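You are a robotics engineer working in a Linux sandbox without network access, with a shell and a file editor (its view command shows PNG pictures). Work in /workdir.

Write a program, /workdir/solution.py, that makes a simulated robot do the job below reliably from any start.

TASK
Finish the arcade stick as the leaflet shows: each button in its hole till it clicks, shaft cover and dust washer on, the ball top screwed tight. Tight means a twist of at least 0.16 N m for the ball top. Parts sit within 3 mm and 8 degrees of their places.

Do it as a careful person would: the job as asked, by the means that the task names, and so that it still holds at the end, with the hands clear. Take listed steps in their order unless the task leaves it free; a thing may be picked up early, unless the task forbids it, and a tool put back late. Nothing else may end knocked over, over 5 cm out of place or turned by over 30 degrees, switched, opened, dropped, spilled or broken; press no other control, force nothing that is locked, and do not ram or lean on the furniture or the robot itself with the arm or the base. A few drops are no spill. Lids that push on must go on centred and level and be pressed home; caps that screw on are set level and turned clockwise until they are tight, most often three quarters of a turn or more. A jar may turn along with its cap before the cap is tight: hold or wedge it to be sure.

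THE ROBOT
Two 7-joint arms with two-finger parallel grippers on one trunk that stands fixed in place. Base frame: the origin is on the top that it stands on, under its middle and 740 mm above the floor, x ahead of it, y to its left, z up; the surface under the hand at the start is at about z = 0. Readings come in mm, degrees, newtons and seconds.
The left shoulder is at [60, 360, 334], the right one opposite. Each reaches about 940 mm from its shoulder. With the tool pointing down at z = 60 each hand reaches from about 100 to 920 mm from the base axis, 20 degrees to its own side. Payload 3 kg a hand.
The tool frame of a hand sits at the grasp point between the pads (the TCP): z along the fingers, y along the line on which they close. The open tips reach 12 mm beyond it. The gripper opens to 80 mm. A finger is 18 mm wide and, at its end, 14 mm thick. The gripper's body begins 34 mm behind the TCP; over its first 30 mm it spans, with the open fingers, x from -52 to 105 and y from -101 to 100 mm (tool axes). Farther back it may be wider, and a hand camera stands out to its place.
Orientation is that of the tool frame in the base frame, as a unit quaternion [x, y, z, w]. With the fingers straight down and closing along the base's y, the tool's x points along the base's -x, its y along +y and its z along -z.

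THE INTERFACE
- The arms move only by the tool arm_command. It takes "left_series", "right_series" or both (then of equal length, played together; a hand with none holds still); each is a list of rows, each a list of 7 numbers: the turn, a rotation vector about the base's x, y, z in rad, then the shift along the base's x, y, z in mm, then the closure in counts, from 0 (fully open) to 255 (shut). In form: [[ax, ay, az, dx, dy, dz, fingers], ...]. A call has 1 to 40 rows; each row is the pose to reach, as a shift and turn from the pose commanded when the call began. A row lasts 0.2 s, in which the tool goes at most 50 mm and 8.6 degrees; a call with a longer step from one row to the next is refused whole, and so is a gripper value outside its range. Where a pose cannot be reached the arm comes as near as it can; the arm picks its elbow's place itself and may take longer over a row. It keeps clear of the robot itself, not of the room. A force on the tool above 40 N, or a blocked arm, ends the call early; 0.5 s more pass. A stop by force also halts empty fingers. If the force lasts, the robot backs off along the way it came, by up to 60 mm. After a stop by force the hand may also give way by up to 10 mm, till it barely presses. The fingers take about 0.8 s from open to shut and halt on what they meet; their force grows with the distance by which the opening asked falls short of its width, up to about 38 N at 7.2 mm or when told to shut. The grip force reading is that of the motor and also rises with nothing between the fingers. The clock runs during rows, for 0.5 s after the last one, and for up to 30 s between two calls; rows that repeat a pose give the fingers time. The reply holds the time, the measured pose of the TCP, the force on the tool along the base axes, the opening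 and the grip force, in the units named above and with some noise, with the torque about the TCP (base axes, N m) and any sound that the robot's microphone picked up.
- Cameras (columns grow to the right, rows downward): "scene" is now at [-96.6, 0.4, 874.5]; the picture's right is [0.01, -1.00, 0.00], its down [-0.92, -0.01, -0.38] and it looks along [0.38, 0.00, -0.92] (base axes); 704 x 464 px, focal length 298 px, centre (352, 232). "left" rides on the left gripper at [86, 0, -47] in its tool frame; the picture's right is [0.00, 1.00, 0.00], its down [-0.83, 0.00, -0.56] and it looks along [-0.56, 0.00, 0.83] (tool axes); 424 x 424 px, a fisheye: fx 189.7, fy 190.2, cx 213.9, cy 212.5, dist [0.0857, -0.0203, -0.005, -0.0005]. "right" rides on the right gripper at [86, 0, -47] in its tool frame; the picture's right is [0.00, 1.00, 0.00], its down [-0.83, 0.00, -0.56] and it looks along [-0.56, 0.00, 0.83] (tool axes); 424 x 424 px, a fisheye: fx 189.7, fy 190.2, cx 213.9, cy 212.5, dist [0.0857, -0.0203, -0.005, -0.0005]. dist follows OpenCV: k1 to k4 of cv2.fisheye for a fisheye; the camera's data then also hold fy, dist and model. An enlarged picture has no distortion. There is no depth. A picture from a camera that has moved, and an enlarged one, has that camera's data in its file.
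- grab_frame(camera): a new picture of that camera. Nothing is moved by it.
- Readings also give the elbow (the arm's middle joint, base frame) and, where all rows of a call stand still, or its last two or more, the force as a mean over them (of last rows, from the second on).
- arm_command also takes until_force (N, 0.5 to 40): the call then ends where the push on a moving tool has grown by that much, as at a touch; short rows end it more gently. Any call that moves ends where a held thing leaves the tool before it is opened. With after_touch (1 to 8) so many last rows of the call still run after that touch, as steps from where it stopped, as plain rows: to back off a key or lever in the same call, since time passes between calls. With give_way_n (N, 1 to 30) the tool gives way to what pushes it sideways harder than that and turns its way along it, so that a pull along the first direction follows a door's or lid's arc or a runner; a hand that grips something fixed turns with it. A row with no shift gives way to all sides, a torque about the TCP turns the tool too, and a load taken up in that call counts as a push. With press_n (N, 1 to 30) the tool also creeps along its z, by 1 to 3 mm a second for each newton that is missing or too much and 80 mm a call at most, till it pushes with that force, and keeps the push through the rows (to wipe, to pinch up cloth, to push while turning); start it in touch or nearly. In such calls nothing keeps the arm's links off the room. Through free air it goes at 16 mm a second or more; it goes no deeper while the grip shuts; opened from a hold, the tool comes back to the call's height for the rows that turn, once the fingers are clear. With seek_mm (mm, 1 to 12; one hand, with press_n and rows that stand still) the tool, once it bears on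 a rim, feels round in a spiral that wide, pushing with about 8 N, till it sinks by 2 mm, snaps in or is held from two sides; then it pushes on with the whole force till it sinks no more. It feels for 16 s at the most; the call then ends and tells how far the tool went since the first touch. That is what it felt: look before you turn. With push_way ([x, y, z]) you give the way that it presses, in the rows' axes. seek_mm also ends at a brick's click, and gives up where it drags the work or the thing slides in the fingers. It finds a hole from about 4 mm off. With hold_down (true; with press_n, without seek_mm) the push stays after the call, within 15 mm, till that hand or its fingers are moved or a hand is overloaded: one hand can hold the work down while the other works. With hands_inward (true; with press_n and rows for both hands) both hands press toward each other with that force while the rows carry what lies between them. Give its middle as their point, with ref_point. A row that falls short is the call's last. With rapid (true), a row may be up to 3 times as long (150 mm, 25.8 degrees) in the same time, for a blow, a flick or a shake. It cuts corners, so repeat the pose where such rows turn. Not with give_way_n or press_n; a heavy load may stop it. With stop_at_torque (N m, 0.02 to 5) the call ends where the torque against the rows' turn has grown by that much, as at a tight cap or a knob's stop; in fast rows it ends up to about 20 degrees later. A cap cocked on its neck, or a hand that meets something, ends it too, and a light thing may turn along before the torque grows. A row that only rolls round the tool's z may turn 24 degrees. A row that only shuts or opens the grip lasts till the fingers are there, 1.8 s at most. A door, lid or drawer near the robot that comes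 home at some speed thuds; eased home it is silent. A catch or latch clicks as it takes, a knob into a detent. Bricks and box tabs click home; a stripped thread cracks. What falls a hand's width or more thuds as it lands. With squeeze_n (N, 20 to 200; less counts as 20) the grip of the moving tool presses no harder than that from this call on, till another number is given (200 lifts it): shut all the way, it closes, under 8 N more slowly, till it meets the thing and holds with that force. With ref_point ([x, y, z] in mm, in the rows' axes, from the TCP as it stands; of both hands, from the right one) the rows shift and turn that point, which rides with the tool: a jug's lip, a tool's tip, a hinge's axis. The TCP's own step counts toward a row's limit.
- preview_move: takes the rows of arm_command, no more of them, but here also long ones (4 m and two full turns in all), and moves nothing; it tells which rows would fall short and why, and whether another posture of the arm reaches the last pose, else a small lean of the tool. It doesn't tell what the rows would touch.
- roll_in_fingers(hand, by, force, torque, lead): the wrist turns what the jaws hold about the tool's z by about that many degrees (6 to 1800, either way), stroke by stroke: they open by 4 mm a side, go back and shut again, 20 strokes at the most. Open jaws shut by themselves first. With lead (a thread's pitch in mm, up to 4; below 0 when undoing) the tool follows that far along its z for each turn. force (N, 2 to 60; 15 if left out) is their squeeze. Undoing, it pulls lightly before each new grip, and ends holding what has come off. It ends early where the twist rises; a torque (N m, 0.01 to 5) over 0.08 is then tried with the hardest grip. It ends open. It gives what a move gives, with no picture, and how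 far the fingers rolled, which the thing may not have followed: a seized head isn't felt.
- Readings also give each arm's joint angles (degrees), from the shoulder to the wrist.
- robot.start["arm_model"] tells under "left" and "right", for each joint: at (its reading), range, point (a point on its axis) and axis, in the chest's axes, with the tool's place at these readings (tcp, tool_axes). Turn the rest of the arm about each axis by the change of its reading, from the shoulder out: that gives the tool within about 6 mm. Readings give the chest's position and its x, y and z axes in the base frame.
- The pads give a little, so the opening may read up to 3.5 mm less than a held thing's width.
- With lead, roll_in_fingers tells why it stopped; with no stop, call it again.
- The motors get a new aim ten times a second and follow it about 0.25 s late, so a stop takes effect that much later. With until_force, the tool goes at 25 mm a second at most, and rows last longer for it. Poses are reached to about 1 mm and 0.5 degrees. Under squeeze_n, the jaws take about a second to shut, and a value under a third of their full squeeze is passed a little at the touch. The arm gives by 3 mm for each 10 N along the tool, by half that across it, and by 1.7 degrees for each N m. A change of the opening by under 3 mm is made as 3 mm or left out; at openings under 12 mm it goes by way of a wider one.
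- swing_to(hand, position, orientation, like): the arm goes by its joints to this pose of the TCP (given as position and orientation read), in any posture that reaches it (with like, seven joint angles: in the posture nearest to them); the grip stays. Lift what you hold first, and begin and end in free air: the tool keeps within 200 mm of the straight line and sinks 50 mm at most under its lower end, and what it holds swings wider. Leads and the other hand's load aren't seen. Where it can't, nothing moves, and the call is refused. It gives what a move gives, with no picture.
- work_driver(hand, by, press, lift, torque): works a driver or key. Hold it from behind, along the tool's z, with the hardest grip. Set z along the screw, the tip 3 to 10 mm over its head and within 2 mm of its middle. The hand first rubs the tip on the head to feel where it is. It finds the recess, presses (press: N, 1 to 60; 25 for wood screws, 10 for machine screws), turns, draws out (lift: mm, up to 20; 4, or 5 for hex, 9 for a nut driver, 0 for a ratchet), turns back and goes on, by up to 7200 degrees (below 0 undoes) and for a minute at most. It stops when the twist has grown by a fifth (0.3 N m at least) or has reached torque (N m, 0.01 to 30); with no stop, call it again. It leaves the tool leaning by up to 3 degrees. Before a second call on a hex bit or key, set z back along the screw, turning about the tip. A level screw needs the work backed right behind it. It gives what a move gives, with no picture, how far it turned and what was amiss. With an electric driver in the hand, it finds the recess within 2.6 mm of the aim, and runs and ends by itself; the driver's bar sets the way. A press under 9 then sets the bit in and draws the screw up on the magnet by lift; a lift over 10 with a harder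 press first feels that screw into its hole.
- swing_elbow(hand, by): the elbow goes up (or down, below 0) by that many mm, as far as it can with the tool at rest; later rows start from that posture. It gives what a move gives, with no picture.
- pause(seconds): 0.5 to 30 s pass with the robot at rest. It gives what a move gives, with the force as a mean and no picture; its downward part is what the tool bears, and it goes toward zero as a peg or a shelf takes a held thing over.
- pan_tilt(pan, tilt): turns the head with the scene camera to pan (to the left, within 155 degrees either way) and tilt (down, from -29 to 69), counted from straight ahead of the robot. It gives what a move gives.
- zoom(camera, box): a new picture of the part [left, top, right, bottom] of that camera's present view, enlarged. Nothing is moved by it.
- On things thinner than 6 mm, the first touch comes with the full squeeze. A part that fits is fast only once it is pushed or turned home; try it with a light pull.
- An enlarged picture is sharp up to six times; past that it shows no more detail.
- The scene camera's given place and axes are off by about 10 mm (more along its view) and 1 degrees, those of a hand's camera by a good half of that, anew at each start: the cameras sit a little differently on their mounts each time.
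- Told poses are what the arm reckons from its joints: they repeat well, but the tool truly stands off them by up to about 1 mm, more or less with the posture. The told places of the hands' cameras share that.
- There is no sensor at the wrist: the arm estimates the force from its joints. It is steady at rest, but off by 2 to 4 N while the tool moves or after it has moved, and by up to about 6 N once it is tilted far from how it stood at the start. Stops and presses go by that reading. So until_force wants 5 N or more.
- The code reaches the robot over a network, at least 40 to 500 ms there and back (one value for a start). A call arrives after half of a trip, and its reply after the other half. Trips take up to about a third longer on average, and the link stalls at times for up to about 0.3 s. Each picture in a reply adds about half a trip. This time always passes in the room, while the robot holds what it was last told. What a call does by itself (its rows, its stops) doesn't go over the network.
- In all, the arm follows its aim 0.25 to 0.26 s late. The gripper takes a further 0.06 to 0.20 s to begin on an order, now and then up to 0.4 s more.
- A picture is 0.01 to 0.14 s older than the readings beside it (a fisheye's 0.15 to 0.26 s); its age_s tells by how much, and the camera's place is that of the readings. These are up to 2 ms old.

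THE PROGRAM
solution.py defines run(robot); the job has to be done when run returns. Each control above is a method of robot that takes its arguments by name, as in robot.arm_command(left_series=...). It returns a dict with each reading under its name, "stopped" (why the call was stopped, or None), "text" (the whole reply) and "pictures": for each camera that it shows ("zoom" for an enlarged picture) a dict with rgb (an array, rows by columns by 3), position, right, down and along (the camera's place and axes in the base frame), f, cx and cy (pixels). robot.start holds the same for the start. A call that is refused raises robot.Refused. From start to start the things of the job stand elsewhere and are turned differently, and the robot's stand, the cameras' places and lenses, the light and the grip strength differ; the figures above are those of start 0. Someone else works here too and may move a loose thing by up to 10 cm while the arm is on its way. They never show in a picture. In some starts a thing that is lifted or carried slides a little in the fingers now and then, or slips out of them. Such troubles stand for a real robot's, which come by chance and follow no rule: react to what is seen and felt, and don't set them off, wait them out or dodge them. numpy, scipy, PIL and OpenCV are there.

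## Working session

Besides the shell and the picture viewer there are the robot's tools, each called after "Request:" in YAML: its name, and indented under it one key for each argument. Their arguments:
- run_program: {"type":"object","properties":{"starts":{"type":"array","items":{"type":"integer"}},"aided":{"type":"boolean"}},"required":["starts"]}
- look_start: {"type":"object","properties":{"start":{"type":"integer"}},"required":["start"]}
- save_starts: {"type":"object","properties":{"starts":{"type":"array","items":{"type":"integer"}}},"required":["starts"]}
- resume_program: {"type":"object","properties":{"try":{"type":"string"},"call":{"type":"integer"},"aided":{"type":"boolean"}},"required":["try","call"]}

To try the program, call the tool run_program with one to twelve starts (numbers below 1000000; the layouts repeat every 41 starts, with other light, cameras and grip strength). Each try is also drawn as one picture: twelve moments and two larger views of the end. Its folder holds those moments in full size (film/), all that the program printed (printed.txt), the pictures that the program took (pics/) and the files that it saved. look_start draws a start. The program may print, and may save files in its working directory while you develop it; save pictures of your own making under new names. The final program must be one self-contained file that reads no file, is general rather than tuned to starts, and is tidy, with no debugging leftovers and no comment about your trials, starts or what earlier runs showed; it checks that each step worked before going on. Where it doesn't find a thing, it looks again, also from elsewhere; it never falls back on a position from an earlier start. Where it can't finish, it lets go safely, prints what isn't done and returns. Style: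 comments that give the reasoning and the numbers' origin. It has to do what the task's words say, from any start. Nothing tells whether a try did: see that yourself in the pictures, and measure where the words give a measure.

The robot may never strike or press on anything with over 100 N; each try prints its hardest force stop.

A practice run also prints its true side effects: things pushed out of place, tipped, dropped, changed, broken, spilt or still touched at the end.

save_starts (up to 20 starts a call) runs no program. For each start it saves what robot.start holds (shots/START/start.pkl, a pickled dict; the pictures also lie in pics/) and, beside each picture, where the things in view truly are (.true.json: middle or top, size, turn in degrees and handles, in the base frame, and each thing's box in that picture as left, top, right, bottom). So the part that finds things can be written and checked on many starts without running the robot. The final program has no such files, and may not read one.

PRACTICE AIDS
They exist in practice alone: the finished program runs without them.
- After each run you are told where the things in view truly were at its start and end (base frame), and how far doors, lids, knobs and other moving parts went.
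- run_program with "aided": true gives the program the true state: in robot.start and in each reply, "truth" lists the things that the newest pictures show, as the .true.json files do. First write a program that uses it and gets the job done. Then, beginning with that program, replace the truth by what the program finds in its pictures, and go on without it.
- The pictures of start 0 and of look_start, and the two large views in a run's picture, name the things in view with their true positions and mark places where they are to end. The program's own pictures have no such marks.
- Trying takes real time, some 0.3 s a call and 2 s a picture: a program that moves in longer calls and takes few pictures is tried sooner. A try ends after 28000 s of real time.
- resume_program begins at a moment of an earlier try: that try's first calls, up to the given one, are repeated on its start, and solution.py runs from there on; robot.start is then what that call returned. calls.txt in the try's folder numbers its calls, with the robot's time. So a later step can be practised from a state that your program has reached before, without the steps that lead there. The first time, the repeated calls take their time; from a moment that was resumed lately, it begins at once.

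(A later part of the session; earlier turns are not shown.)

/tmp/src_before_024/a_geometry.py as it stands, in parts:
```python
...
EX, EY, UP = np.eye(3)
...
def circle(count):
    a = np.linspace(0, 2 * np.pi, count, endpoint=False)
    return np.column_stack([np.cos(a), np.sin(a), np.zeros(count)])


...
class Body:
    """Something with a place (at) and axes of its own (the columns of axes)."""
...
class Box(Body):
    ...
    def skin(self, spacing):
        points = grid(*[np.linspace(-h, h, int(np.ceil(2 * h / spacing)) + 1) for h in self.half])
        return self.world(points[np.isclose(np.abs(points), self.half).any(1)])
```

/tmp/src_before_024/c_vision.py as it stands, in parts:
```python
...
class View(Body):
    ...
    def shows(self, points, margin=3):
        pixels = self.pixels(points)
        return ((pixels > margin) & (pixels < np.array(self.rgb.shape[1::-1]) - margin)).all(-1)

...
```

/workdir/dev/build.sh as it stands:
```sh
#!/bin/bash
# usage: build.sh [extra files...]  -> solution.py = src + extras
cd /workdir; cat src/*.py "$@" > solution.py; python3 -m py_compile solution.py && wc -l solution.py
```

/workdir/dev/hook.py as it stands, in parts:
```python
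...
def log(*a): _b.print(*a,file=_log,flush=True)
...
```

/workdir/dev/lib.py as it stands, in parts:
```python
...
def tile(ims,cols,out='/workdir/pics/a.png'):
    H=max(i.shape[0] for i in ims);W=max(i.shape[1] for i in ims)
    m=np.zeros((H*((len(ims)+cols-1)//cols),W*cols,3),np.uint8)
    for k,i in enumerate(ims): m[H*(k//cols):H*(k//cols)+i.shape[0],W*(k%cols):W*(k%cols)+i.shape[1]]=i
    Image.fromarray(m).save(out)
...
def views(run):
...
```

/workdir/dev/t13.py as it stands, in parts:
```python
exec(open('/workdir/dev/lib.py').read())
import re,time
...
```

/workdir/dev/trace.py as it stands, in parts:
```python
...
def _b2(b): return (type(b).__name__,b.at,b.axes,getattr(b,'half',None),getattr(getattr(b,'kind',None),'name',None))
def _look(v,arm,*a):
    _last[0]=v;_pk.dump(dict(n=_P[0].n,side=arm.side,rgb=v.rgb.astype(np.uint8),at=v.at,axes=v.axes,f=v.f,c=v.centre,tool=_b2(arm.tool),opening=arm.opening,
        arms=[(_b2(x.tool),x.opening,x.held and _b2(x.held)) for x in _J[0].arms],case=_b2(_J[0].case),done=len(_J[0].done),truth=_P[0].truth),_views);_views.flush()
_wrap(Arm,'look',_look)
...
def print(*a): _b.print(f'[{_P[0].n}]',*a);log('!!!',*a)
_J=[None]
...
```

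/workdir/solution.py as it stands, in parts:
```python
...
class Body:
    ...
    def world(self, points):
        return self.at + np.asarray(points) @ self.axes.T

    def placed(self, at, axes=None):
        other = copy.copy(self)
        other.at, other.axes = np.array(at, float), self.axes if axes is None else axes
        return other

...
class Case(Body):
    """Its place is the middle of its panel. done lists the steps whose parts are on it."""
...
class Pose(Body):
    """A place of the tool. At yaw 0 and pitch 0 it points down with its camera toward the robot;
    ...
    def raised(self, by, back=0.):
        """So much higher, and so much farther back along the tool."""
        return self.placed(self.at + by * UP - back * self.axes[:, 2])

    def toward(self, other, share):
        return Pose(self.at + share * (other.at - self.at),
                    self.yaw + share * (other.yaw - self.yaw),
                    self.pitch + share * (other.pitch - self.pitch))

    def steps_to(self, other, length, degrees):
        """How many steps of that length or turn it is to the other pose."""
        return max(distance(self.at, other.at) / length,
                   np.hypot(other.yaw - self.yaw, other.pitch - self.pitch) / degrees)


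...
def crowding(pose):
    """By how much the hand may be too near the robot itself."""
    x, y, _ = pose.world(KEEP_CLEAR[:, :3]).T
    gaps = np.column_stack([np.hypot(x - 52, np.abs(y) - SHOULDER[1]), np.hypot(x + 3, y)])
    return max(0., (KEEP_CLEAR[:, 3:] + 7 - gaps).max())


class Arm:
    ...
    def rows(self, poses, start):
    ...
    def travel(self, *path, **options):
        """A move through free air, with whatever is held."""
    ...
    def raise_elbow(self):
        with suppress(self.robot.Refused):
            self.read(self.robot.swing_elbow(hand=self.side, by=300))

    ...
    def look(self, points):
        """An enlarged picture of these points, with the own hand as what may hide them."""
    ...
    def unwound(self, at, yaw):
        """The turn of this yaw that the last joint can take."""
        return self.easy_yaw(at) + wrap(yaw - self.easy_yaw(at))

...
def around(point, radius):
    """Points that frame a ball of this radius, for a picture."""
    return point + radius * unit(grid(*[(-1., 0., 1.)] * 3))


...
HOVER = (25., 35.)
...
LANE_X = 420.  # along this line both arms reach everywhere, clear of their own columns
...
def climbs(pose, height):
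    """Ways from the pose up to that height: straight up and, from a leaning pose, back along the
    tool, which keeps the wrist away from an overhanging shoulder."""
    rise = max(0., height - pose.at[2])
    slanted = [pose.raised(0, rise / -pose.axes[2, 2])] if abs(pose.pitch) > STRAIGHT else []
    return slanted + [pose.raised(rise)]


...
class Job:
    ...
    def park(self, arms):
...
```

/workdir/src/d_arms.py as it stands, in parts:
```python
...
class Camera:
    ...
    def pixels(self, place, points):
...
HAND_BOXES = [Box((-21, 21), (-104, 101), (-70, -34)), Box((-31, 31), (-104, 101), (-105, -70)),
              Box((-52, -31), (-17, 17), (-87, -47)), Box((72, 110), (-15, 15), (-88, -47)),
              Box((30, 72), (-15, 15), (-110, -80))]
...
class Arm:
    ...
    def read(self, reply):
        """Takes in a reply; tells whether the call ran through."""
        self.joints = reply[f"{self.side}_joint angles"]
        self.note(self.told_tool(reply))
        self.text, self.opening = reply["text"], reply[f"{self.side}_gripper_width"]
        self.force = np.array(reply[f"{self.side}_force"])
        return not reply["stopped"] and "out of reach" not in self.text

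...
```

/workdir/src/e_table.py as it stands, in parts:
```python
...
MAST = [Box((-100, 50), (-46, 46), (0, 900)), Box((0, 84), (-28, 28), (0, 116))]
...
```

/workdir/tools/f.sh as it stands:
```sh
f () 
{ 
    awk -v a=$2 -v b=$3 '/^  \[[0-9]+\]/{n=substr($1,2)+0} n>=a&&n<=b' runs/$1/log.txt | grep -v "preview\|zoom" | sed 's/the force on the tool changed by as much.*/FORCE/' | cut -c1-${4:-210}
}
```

```bash
cd /workdir; . tools/f.sh; f 024_start4 255 305 260; awk '/^  \[[0-9]+\]/{n=substr($1,2)+0} n>=278&&n<=304' runs/024_start4/log.txt | grep preview | cut -c1-170 | head -30
```

```text
  [255] 475.9s arm l 5  at [420.4, 659.7, 400.6] f [0.2, -0.1, 0.3] tz -0.05 w 42.6 
  [256] 481.4s arm l 24  at [420.1, -215.3, 135.4] f [0.0, 0.8, 1.9] tz 0.0 w 42.6 
  [257] 484.2s arm l 10  at [139.7, -216.1, 134.6] f [0.6, -0.7, 1.2] tz 0.01 w 42.6 
  [258] 486.9s arm l 5 {'until_force': 12} at [139.3, -215.9, 88.9] f [0.8, -0.8, 1.2] tz 0.12 w 42.6 
EXAMINE green button spot off [-0.4  -1.08  0.5 ] true tilt 0 | found green button [ 134.75 -224.33   14.31] tilt 0.3 off [-0.25 -0.33  0.31] true tilt 0 [('gre', 7, 0.8), ('gre', 16, 0.8)]
CHOOSE left [ 137.41 -219.75   29.27] yaw -120 pitch -9.0 cost 30.9 best 7.1 crowd 0.0 way [135, 135, 88]
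  [261] 491.2s arm l 6  at [137.9, -219.9, 54.5] f [0.0, -0.6, 1.6] tz -0.11 w 42.6 
  [262] 493.9s arm l 10 {'until_force': 8} at [137.4, -219.7, 29.1] f [0.5, -0.8, 1.3] tz -0.01 w 42.6 
  [263] 495.8s arm l 1 {'squeeze_n': 200} at [137.6, -219.7, 29.2] f [0.7, -1.2, 1.7] tz 0.08 w 31.5 
  [264] 497.3s arm l 4  at [136.9, -219.2, 54.3] f [1.6, -0.3, 1.2] tz 0.13 w 31.5 
  [265] 499.0s arm l 5  at [141.2, -215.0, 88.3] f [1.1, -0.8, 1.8] tz -0.22 w 31.5 
CHOOSE left [202.63 -13.91  73.96] yaw -210 pitch -8.7 cost 4.6 best 2.9 crowd 0.0 way [135, 135, 103]
  [267] 501.0s arm l 4  at [140.5, -215.0, 135.1] f [0.9, 0.4, 1.5] tz -0.12 w 31.5 
  [268] 504.9s arm l 15  at [202.9, -14.0, 135.6] f [1.0, -1.4, -0.1] tz 0.02 w 31.5 
  [269] 507.1s arm l 4 {'until_force': 12} at [202.4, -13.9, 103.4] f [0.2, -0.6, 1.7] tz 0.1 w 31.5 
HELD [-3.16 -0.17 15.86] axis [-0.12 -0.01 -0.99] support 0.8 off [-0.38  0.01  0.23] true tilt 0
CASE [171.21 -14.33  52.5 ] 78.86 moved [ 1.29 -0.43 -0.  ] support 0.77
  [272] 509.7s arm l 5  at [203.8, -14.3, 86.7] f [0.3, 0.5, 2.0] tz -0.04 w 31.5 
  [273] 512.3s arm l 12 {'until_force': 8} at [203.7, -14.2, 79.9] f [1.0, -0.6, 2.0] tz 0.14 w 31.5 stopped in row 9 (left hand): FORCE
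  [274] 514.1s arm l 6 {'until_force': 18} at [203.0, -14.0, 79.1] f [1.0, 0.2, 0.2] tz -0.09 w 31.5 stopped in row 6 (left hand): FORCE
  [275] 518.0s arm l 3 {'press_n': 8, 'seek_mm': 3, 'push_way': [0, 0, -1]} at [202.7, -13.8, 65.6] f [0.6, 0.8, 1.5] tz 0.04 w 31.5 the left tool went since the first touch: [-0.4, 0.2, -13.4] | stopped in row 3 (left hand): it sank and bears again, or is hel
  [276] 519.6s arm l 4  at [202.8, -14.0, 74.1] f [1.8, -0.7, 0.5] tz -0.18 w 31.5 
  [277] 520.9s arm l 1  at [202.8, -14.0, 74.0] f [1.6, -0.6, 0.5] tz -0.18 w 41.4 
  [278] 522.6s arm l 5  at [203.1, -13.9, 99.1] f [0.6, -0.2, 0.8] tz -0.16 w 41.4 
  [279] 525.6s arm l 1 {'squeeze_n': 20} at [202.9, -13.9, 98.8] f [0.4, 0.0, 0.6] tz -0.15 w 0.0 
  [280] 528.1s arm l 9 {'until_force': 8} at [199.3, -12.0, 78.1] f [0.3, 0.8, 1.5] tz 0.08 w 0.0 
  [281] 530.6s arm l 12 {'until_force': 35} at [198.6, -12.1, 73.2] f [-0.6, 0.7, 5.6] tz -0.07 w 0.0 heard: snap | stopped in row 9 (left hand): the force on the tool passed its limit at 40 N (the readings are from after the stop); the commanded pose is now t
  [282] 532.1s arm l 4  at [199.8, -11.3, 81.2] f [0.7, 0.3, 1.1] tz 0.01 w 0.0 
  [283] 533.9s arm l 5  at [199.5, -11.6, 104.9] f [0.9, 0.7, 0.3] tz 0.09 w 0.0 
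CASE [171.15 -14.01  52.5 ] 79.0 moved [-0.06  0.31  0.  ] support 0.79
SEATED green button -0.58 off [ 0.19 -0.31 -0.4 ] true tilt 0
=== STEP 6 orange button
  [287] 536.5s arm l 3  at [198.9, -11.8, 135.1] f [1.6, 0.5, 0.1] tz -0.21 w 0.0 
  [288] 538.8s arm l 8  at [420.7, -11.7, 134.6] f [0.5, 0.5, 1.0] tz 0.02 w 0.0 
  [289] 546.4s arm l 34  at [419.3, 660.4, 400.9] f [2.2, 0.0, 0.6] tz 0.02 w 0.0 
  [290] 548.1s arm l 5  at [330.6, 660.0, 399.8] f [2.2, 0.5, 1.0] tz 0.03 w 0.0 
  [291] 549.4s arm l 3  at [329.6, 660.0, 399.8] f [1.8, 0.3, 1.6] tz -0.07 w 0.0 
  [292] 551.7s swi l 0 {'hand': 'left', 'position': [330.0, 660.0, 400.0], 'like': [-48.0, -28.0, 0.0, 136.0, 0.0, 72.0, -28.0], 'orientation': [-0.17364817766693036, 0.9848077530122081, 0.0, 0.0]} at [330.3, 659.9, 400.0] f [0.9, -0.8, 0.8] tz -0.02 w 0.0 
SURVEY bal(426,64) bal(433,190) sha(171,202) dus(346,295) sha(489,405) sha(490,447) board [345.48 295.05  -0.  ]
LOCATE [432.94 190.4   15.5 ] 1.21 alone 1.0 [0]
CHOOSE left [432.94 190.4   30.2 ] yaw 15 pitch 0.0 cost 5.0 best 5.0 crowd 0.0 way [400, 200, 90]
  [295] 558.0s arm l 15  at [432.5, 190.7, 200.4] f [1.7, 1.3, 0.0] tz 0.06 w 36.9 
  [296] 563.3s arm l 8 {'until_force': 12} at [433.3, 190.1, 89.7] f [1.1, -0.8, 2.2] tz 0.16 w 36.9 
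EXAMINE orange button spot off [-0.06 -2.6   1.5 ] true tilt 0 | found orange button [432.38 192.25  14.2 ] tilt 0.5 off [-0.62 -0.75  0.2 ] true tilt 0 [('bal', 7, 0.22), ('bal', 16, 0.13), ('ora', 7, 0.78), ('ora', 16, 0.78)]
CHOOSE left [432.33 192.23  29.9 ] yaw 15 pitch 0.0 cost 2.6 best 2.6 crowd 0.0 way [135, 135, 89]
  [299] 567.0s arm l 3  at [432.0, 192.4, 89.8] f [0.1, -0.3, 0.7] tz 0.11 w 36.9 
  [300] 568.9s arm l 6  at [432.7, 192.2, 55.0] f [-0.3, 0.0, -0.1] tz 0.02 w 36.9 
  [301] 571.6s arm l 10 {'until_force': 8} at [432.0, 192.5, 29.5] f [0.9, -1.2, 1.8] tz -0.03 w 36.9 
  [302] 573.0s arm l 1 {'squeeze_n': 200} at [431.9, 192.5, 29.4] f [0.8, -1.4, 1.9] tz -0.05 w 25.8 
  [303] 574.5s arm l 4  at [431.7, 192.2, 55.1] f [-0.5, 0.4, 0.7] tz -0.11 w 25.8 
  [304] 576.2s arm l 5  at [431.6, 192.8, 89.0] f [0.8, -0.1, 1.1] tz -0.15 w 25.8 
!!! Setback: no free way is in reach
  [305] 577.2s arm l 1  at [431.6, 192.7, 88.9] f [1.0, 0.2, 1.0] tz -0.15 w 25.8 
  [286] preview l every row is in reach
  [294] preview l every row is in reach
  [298] preview l every row is in reach
```

```bash
cd /workdir; ls runs/024_start4/film; python3 -c "
from PIL import Image
im=Image.open('runs/024_start4/film.png');print(im.size)"
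```

```text
00_0s.png
01_42s.png
02_85s.png
03_153s.png
04_224s.png
05_316s.png
06_438s.png
07_608s.png
08_790s.png
09_974s.png
10_1138s.png
11_1294s.png
(1280, 1000)
```

View /workdir/runs/024_start4/film.png

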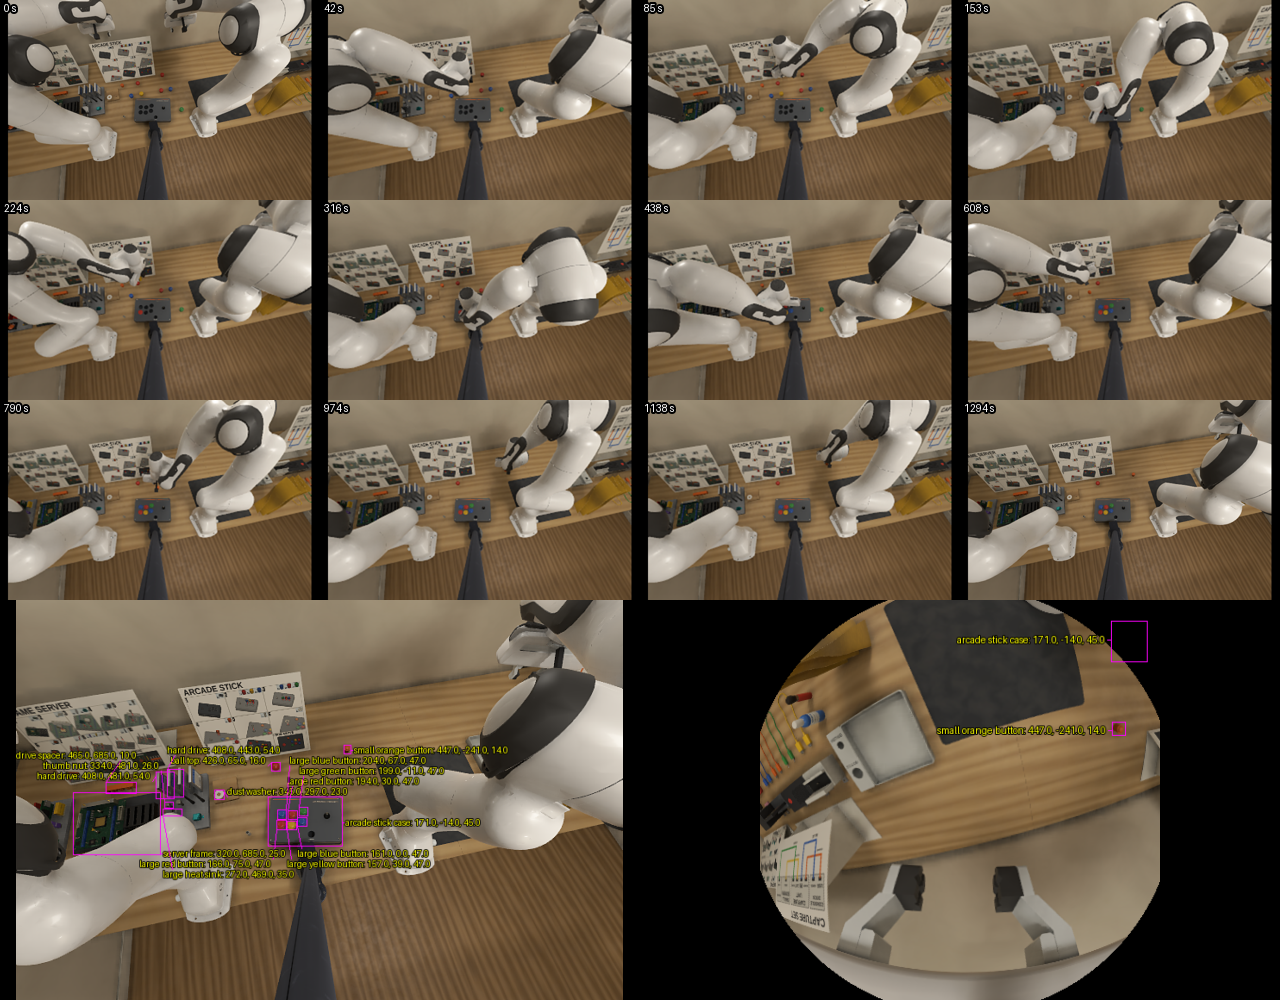

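```bash
cd /workdir; . tools/f.sh; f 024_start9 420 472 260 | tail -8;  awk '/^  \[[0-9]+\]/{n=substr($1,2)+0} n>=420&&n<=470' runs/024_start9/log.txt | grep preview | cut -c1-170 | sed 's/row [0-9, ]* (row/(row/' | head -12; cat > /tmp/a.py <<'E'
exec(open('/workdir/dev/lib.py').read())
V=views('024_start9');ims=[]
for n,d in V.items():
    if 470<n<535:
        v=d['view'];im=np.clip(d['rgb']*1.2,0,255).astype(np.uint8).copy()
        if v.shows(np.array([[60.,0,60]]))[0] or v.shows(np.array([[107.,251,16]]))[0]:
            for b in MAST:
                for p in v.pixels(b.skin(12)): cv2.circle(im,(int(p[0]),int(p[1])),0,(0,255,255),-1)
            cv2.putText(im,f"{n} {d['at'].round()}",(3,14),0,.45,(255,255,0));ims.append(im)
print(len(ims));tile(ims[:6],3)
E
python3 /tmp/a.py
```

```text
  [428] 729.9s arm l 11  at [419.1, 232.9, 300.0] f [0.5, -0.2, -0.9] tz 0.1 w 45.0 
  [429] 733.2s arm l 13  at [420.8, 660.1, 399.7] f [0.2, -0.6, -1.0] tz 0.1 w 45.0 
  [430] 734.8s arm l 5  at [329.2, 659.7, 400.3] f [0.5, 0.5, 1.0] tz 0.2 w 45.0 
  [431] 736.1s arm l 3  at [330.7, 660.6, 400.3] f [0.7, -0.2, 0.2] tz 0.14 w 45.0 
!!! Setback: no free way is in reach
  [471] 747.4s arm l 1  at [330.6, 660.6, 400.4] f [0.6, -0.1, 0.1] tz 0.14 w 45.0 
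  [472] 748.3s arm r 1  at [330.5, -660.1, 400.3] f [-1.0, -0.3, -0.4] tz -0.11 w 46.0 
=== STEP 9 ball top
  [420] preview l left hand would fall short: (row 6: the arm would meet the robot's body; short by 19.0 mm and 0.0 degrees; no clear posture reaches the last pos
  [421] preview l left hand would fall short: (row 8: the arm would meet the robot's body; short by 19.0 mm and 0.0 degrees; no clear posture reaches the last pos
  [422] preview l every row is in reach
  [426] preview l every row is in reach
  [432] preview r right hand would fall short: (row 11: the arm would meet the robot's body; short by 8.0 mm and 0.0 degrees; no clear posture reaches the last p
  [433] preview r right hand would fall short: (row 11: the arm would meet the robot's body; short by 8.0 mm and 0.0 degrees; no clear posture reaches the last p
  [434] preview r right hand would fall short: (row 11: the arm would meet the robot's body; short by 8.0 mm and 0.0 degrees; no clear posture reaches the last p
  [435] preview l left hand would fall short: (row 6: the arm would meet the robot's body; short by 22.0 mm and 0.0 degrees; another posture of the arm reaches th
  [436] preview l left hand would fall short: (row 6: the arm would meet the robot's body; short by 22.0 mm and 0.0 degrees; another posture of the arm reaches th
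  [437] preview l left hand would fall short: (row 8: the arm would meet the robot's body; short by 22.0 mm and 0.0 degrees; another posture of the arm reaches th
  [438] preview l left hand would fall short: (row 8: the arm would meet the robot's body; short by 22.0 mm and 0.0 degrees; another posture of the arm reaches th
  [439] preview l left hand would fall short: (row 6: the arm would meet the robot's body; short by 22.0 mm and 0.0 degrees; another posture of the arm reaches th
0Traceback (most recent call last):
  File "/tmp/a.py", line 10, in <module>
    print(len(ims));tile(ims[:6],3)
                    ~~~~^^^^^^^^^^^
  File "<string>", line 23, in tile
ValueError: max() iterable argument is empty
```

View /workdir/pics/a.png

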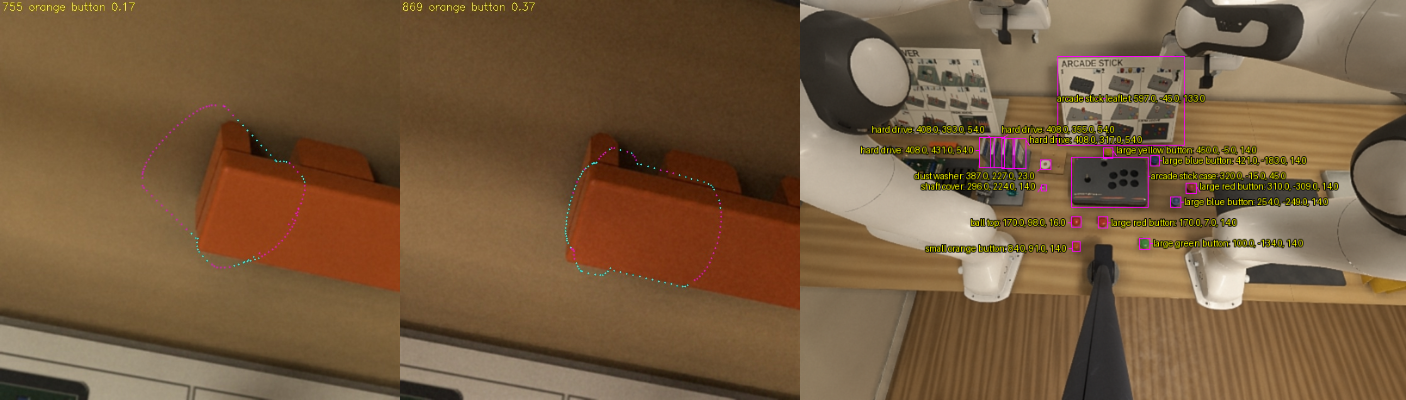

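```bash
cd /workdir; . tools/f.sh; f 024_start9 370 430 260 | tail -22; cat > /tmp/a.py <<'E'
exec(open('/workdir/dev/lib.py').read())
V=views('024_start9');ims=[]
for n,d in V.items():
    if 569<n<640:
        v=d['view'];im=np.clip(d['rgb']*1.2,0,255).astype(np.uint8).copy()
        if v.shows(np.array([[60.,0,60]]))[0] or v.shows(np.array([[107.,251,16]]))[0]:
            for b in MAST:
                for p in v.pixels(b.skin(12)): cv2.circle(im,(int(p[0]),int(p[1])),0,(0,255,255),-1)
            cv2.putText(im,f"{n} {d['at'].round()}",(3,14),0,.45,(255,255,0));ims.append(im)
print(len(ims));tile(ims[:6],3)
E
python3 /tmp/a.py
```

```text
  [401] 689.7s arm r 31 {'until_force': 8} at [211.7, 10.5, 67.9] f [-0.6, -0.1, 1.2] tz 0.0 w 36.0 
  [402] 690.7s arm r 1  at [211.7, 10.5, 67.9] f [-0.6, -0.1, 1.2] tz 0.0 w 46.0 
  [403] 692.7s arm r 7  at [211.3, 10.4, 118.0] f [0.3, -0.1, -3.4] tz -0.1 w 46.0 
CASE [287.41  30.12  52.5 ] 7.9 moved [-0.32 -0.42  0.  ] support 0.75
SEATED dust washer -0.84 off [-0.75  0.47  0.5 ] true tilt 0
=== STEP 9 ball top
  [407] 695.3s arm r 5  at [212.3, 10.3, 200.5] f [0.1, 0.4, -0.2] tz -0.07 w 46.0 
  [408] 697.7s arm r 8  at [419.4, 10.6, 199.4] f [-0.4, -0.6, -0.5] tz 0.03 w 46.0 
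  [409] 702.5s arm r 20  at [420.2, -660.3, 400.8] f [-0.7, 0.1, -0.3] tz 0.09 w 46.0 
  [410] 704.1s arm r 5  at [329.3, -659.7, 399.6] f [0.7, -0.3, -0.6] tz 0.01 w 46.0 
  [411] 705.4s arm r 3  at [330.5, -660.0, 400.5] f [0.4, 0.5, -1.0] tz -0.1 w 46.0 
SURVEY bal(108,250) board [340.41 243.12  -0.  ]
LOCATE [108.28 249.85  15.5 ] 0.97 alone 1.0 [0]
CHOOSE left [113.95 246.57  20.08] yaw -30 pitch 54.0 cost 165.3 best 62.8 crowd 11.3 way [400, 200, 65]
  [423] 712.9s arm l 16  at [298.8, 140.0, 199.8] f [1.6, 1.3, -1.2] tz 0.28 w 45.0 
  [424] 722.9s arm l 13 {'until_force': 12} at [138.1, 232.9, 66.5] f [0.5, -0.2, 1.0] tz 0.03 w 45.0 
SOCKET None off [ 0.66 -0.47 -0.71] true tilt 0
EXAMINE ball top spot off [ 1.28 -1.15 -0.5 ] true tilt 0 | found ball top [107.66 250.53  15.29] tilt 0.0 off [ 0.66 -0.47 -0.71] true tilt 0 [('bal', 7, 0.74), ('bal', 16, 0.74)]
  [427] 726.9s arm l 9  at [138.4, 232.8, 299.3] f [1.4, 0.4, -1.7] tz 0.15 w 45.0 
  [428] 729.9s arm l 11  at [419.1, 232.9, 300.0] f [0.5, -0.2, -0.9] tz 0.1 w 45.0 
  [429] 733.2s arm l 13  at [420.8, 660.1, 399.7] f [0.2, -0.6, -1.0] tz 0.1 w 45.0 
  [430] 734.8s arm l 5  at [329.2, 659.7, 400.3] f [0.5, 0.5, 1.0] tz 0.2 w 45.0 
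3
```

View /workdir/pics/a.png

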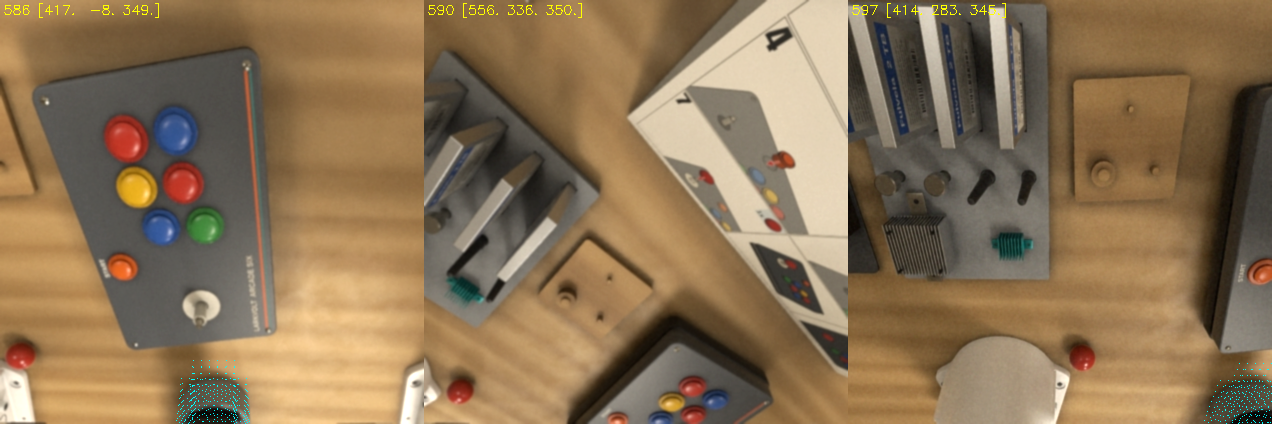

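```bash
cd /workdir; cat > dev/x5.py <<'E'
import re
def main(job):
    L,R=job.arms;rb=job.robot
    job.park(job.arms)
    def frame(arm,pts):
        v=arm.look(pts);log('LOOK',rb.n,L.joints,R.joints)
    # scans from home
    for arm in (L,R):
        for pitch in (48,54,60,66,-27,-33):
            row=[]
            for yaw in (-105,-90,-75,-60,-45,-30,-15,0):
                y=yaw+(180 if pitch<0 else 0);at=np.array([107.,251,15.5])
                p=Pose(at,arm.unwound(at,y),pitch);p=p.placed(at-p.axes@[-6*np.sign(pitch),0,8])
                h=p.raised(*HOVER);c=climbs(h,200)[0]
                path=[Pose([LANE_X,arm.pose.at[1],400],arm.pose.yaw),Pose([LANE_X,*c.at[1:]],c.yaw),c,h,p]
                poses=[]
                for a,b in zip([arm.pose,*path],path):
                    k=int(a.steps_to(b,400,30))+1;poses+=[a.toward(b,(i+1)/k) for i in range(k)]
                t=rb.preview_move(**{f'{arm.side}_series':arm.rows(poses,arm.tool)})['text']
                m=re.search(r'row (\d+): (.*?); short by ([\d.]+) mm and ([\d.]+)',t)
                row.append(f"{yaw}:"+(f"{len(poses)-int(m[1])}/{m[2][-5:]}/{float(m[3]):.0f}{'A' if 'another posture' in t else ''}" if m else 'OK')+f"(c{crowding(p):.0f})")
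            log('SCAN',arm.side,pitch,*row)
    # the hands look at each other, and at the mast
    R.travel(Pose([420,-660,400],-20),Pose([420,-170,260],90,0));R.raise_elbow()
    L.travel(Pose([420,660,400],20),Pose([420,130,180],0,0));L.raise_elbow()
    R.travel(Pose([420,-120,230],90,-55))
    for yaw in (0,-90,-180):
        L.travel(Pose([420,130,180],yaw,0));frame(R,around(L.tool.world([0,0,-110]),150))
    L.travel(Pose([420,130,300],0),Pose([420,660,400],20))
    R.travel(Pose([420,-170,260],90,0))
    for at,yaw in (([200,-150,160],135),([260,-60,180],170)):
        try:
            R.travel(Pose([300,-150,220],yaw,0),Pose(at,yaw,-25));frame(R,around(np.array([20.,0,110]),130))
        except Setback as e: log('!!!',e)
E
dev/build.sh dev/hook.py dev/trace.py dev/x5.py; python3 - <<'E'
s=open('/workdir/solution.py').read()
s=s.replace("case=_b2(_J[0].case)","case=_b2(_J[0].case or Case([0,0,0],0,[]))")
open('/workdir/solution.py','w').write(s)
E
```

```text
1782 solution.py
```

Request:
run_program:
  starts: [9]
  aided: true

```text
start 9: the program ran to its end; ended at 77 s after 126 calls; force stops 0; side effects: none; picture: runs/025_start9/film.png
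truly, at the start (base frame, mm): arcade stick case middle [287.0, 31.0, 45.0], turned 8.0 degrees; shaft cover middle [456.0, 192.0, 14.0], turned -151.0 degrees; dust washer middle [339.0, 243.0, 23.0], turned -87.0 degrees; large blue button middle [240.0, -238.0, 14.0], turned -172.0 degrees; large yellow button middle [182.0, 234.0, 14.0], turned 108.0 degrees; large red button middle [455.0, -335.0, 14.0], turned 158.0 degrees; large green button middle [300.0, -240.0, 14.0], turned 102.0 degrees; large red button middle [366.0, -204.0, 14.0], turned 71.0 degrees; large blue button middle [227.0, -134.0, 14.0], turned -89.0 degrees; small orange button middle [61.0, 81.0, 14.0], turned 122.0 degrees; ball top middle [107.0, 251.0, 16.0], turned 2.0 degrees; hard drive middle [408.0, 355.0, 54.0], turned -90.0 degrees; hard drive middle [408.0, 317.0, 54.0], turned -90.0 degrees; hard drive middle [408.0, 393.0, 54.0], turned -90.0 degrees; hard drive middle [408.0, 431.0, 54.0], turned -90.0 degrees; antenna middle [334.0, 349.0, 47.0], turned -90.0 degrees
truly, at the end (base frame, mm): arcade stick case middle [287.0, 31.0, 45.0], turned 8.0 degrees; shaft cover middle [456.0, 192.0, 14.0], turned -151.0 degrees; dust washer middle [339.0, 243.0, 23.0], turned -87.0 degrees; large blue button middle [240.0, -238.0, 14.0], turned -172.0 degrees; large yellow button middle [182.0, 234.0, 14.0], turned 108.0 degrees; large red button middle [455.0, -335.0, 14.0], turned 158.0 degrees; large green button middle [300.0, -240.0, 14.0], turned 102.0 degrees; large red button middle [366.0, -204.0, 14.0], turned 71.0 degrees; large blue button middle [227.0, -134.0, 14.0], turned -89.0 degrees; small orange button middle [61.0, 81.0, 14.0], turned 122.0 degrees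; ball top middle [107.0, 251.0, 16.0], turned 2.0 degrees; peg board middle [362.0, 222.0, 13.0], turned -87.0 degrees; game server leaflet middle [619.0, 635.0, 133.0], turned -90.0 degrees; arcade stick leaflet middle [605.0, 105.0, 133.0], turned -93.0 degrees; drive spacer middle [465.0, 635.0, 10.0], turned -90.0 degrees; server frame middle [320.0, 635.0, 25.0], turned -90.0 degrees
```

```bash
cd /workdir; grep "SCAN\|!!!\|LOOK\|Error" runs/025_start9/log.txt | cut -c1-260; cat > /tmp/a.py <<'E'
exec(open('/workdir/dev/lib.py').read())
V=views('025_start9');ims=[]
for k,(n,d) in enumerate(V.items()):
    v=d['view'];im=cv2.resize(np.clip(d['rgb']*1.3,0,255).astype(np.uint8),None,fx=1.25,fy=1.25)
    if k<3:
        t=Body(*d['arms'][0][0][1:3]);P=[t.world(np.vstack([b.skin(1000) for b in HAND_BOXES]))]+[t.world(r*circle(60)-b*UP) for r,b in((90,110),(50,150),(90,190))]
    else: P=[b.skin(1000) for b in MAST]+[np.array([[x,0,z]]) for x in range(-40,101,20) for z in range(0,260,20)]
    for p in v.pixels(np.vstack(P))*1.25: cv2.circle(im,(int(p[0]),int(p[1])),1,(0,255,255),-1)
    cv2.putText(im,f"{n} {d['at'].round()}",(3,14),0,.45,(255,255,0));ims.append(im)
tile(ims,3)
E
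python3 /tmp/a.py
```

```text
SCAN left 48 -105:2/ body/22(c28) -90:0/ body/26(c21) -75:0/ body/25(c20) -60:0/ body/25(c20) -45:0/ body/26(c21) -30:0/ body/45(c22) -15:1/ body/15(c34) 0:1/ body/40(c48)
SCAN left 54 -105:2/ body/66(c25) -90:0/ body/12(c12) -75:OK(c10) -60:OK(c10) -45:0/ body/12(c11) -30:0/ body/38(c17) -15:1/ body/10(c31) 0:1/ body/32(c46)
SCAN left 60 -105:2/ body/56(c22) -90:2/r arm/62A(c8) -75:OK(c0) -60:OK(c0) -45:OK(c1) -30:0/ body/33(c14) -15:1/ body/6(c28) 0:1/ body/26(c44)
SCAN left 66 -105:3/r arm/56(c20) -90:3/r arm/5A(c6) -75:2/r arm/13A(c0) -60:OK(c0) -45:OK(c0) -30:0/ body/29(c12) -15:0/ body/52(c26) 0:1/ body/22(c42)
SCAN left -27 -105:1/ body/90(c39) -90:1/ body/80(c26) -75:1/ body/75(c17) -60:1/ body/76(c17) -45:1/ body/83(c19) -30:1/ body/96(c32) -15:1/lder)/94(c45) 0:1/lder)/110(c58)
SCAN left -33 -105:1/ body/52(c36) -90:1/ body/40(c22) -75:1/ body/34(c10) -60:1/ body/36(c9) -45:1/ body/45(c15) -30:1/lder)/32(c28) -15:1/lder)/44(c42) 0:1/lder)/69(c55)
SCAN right 48 -105:2/ body/30(c28) -90:1/lder)/92(c21) -75:1/lder)/59(c20) -60:0/ body/25(c20) -45:0/ body/26(c21) -30:0/ body/46(c22) -15:1/ body/15(c34) 0:1/ body/40(c48)
SCAN right 54 -105:2/ body/48(c25) -90:2/lder)/57(c12) -75:1/lder)/63A(c10) -60:1/lder)/64(c10) -45:0/ body/13(c11) -30:0/ body/39(c17) -15:1/ body/10(c31) 0:1/ body/33(c46)
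SCAN right 60 -105:3/ body/31(c22) -90:2/lder)/92(c8) -75:2/ body/80A(c0) -60:2/lder)/28A(c0) -45:0/ body/11A(c1) -30:0/ body/34(c14) -15:1/ body/6(c28) 0:1/ body/28(c44)
SCAN right 66 -105:3/ body/115(c20) -90:3/ body/72(c6) -75:3/ body/41A(c0) -60:4/lder)/2A(c0) -45:OK(c0) -30:0/ body/30(c12) -15:0/ body/52(c26) 0:3/tched/2(c42)
SCAN right -27 -105:1/ body/14(c39) -90:1/ body/4(c26) -75:0/ body/51(c17) -60:0/ body/52(c17) -45:1/ body/6(c19) -30:1/ body/18(c32) -15:1/ body/51(c45) 0:1/ body/87(c58)
SCAN right -33 -105:1/ body/4(c36) -90:0/ body/30(c22) -75:0/ body/19(c10) -60:0/ body/19(c9) -45:0/ body/31(c15) -30:1/ body/9(c28) -15:1/ body/36(c42) 0:1/ body/70(c55)
LOOK 112 [14.6, -5.4, 18.3, 150.5, 2.5, 34.9, 31.1] [18.2, -10.8, 1.3, 154.3, 80.9, 51.4, -134.0]
LOOK 114 [20.1, -5.2, 12.8, 150.3, 2.1, 35.1, -58.7] [18.2, -10.8, 1.3, 154.3, 80.9, 51.4, -134.0]
LOOK 116 [25.4, -5.2, 7.3, 150.7, 1.5, 34.5, -148.7] [18.2, -10.8, 1.3, 154.3, 80.9, 51.4, -134.0]
!!! a move was stopped
LOOK 126 [-19.5, -17.0, -18.3, 126.0, -5.8, 70.4, -15.4] [-35.6, -58.5, 80.3, 147.6, 68.2, 93.3, -171.9]
```

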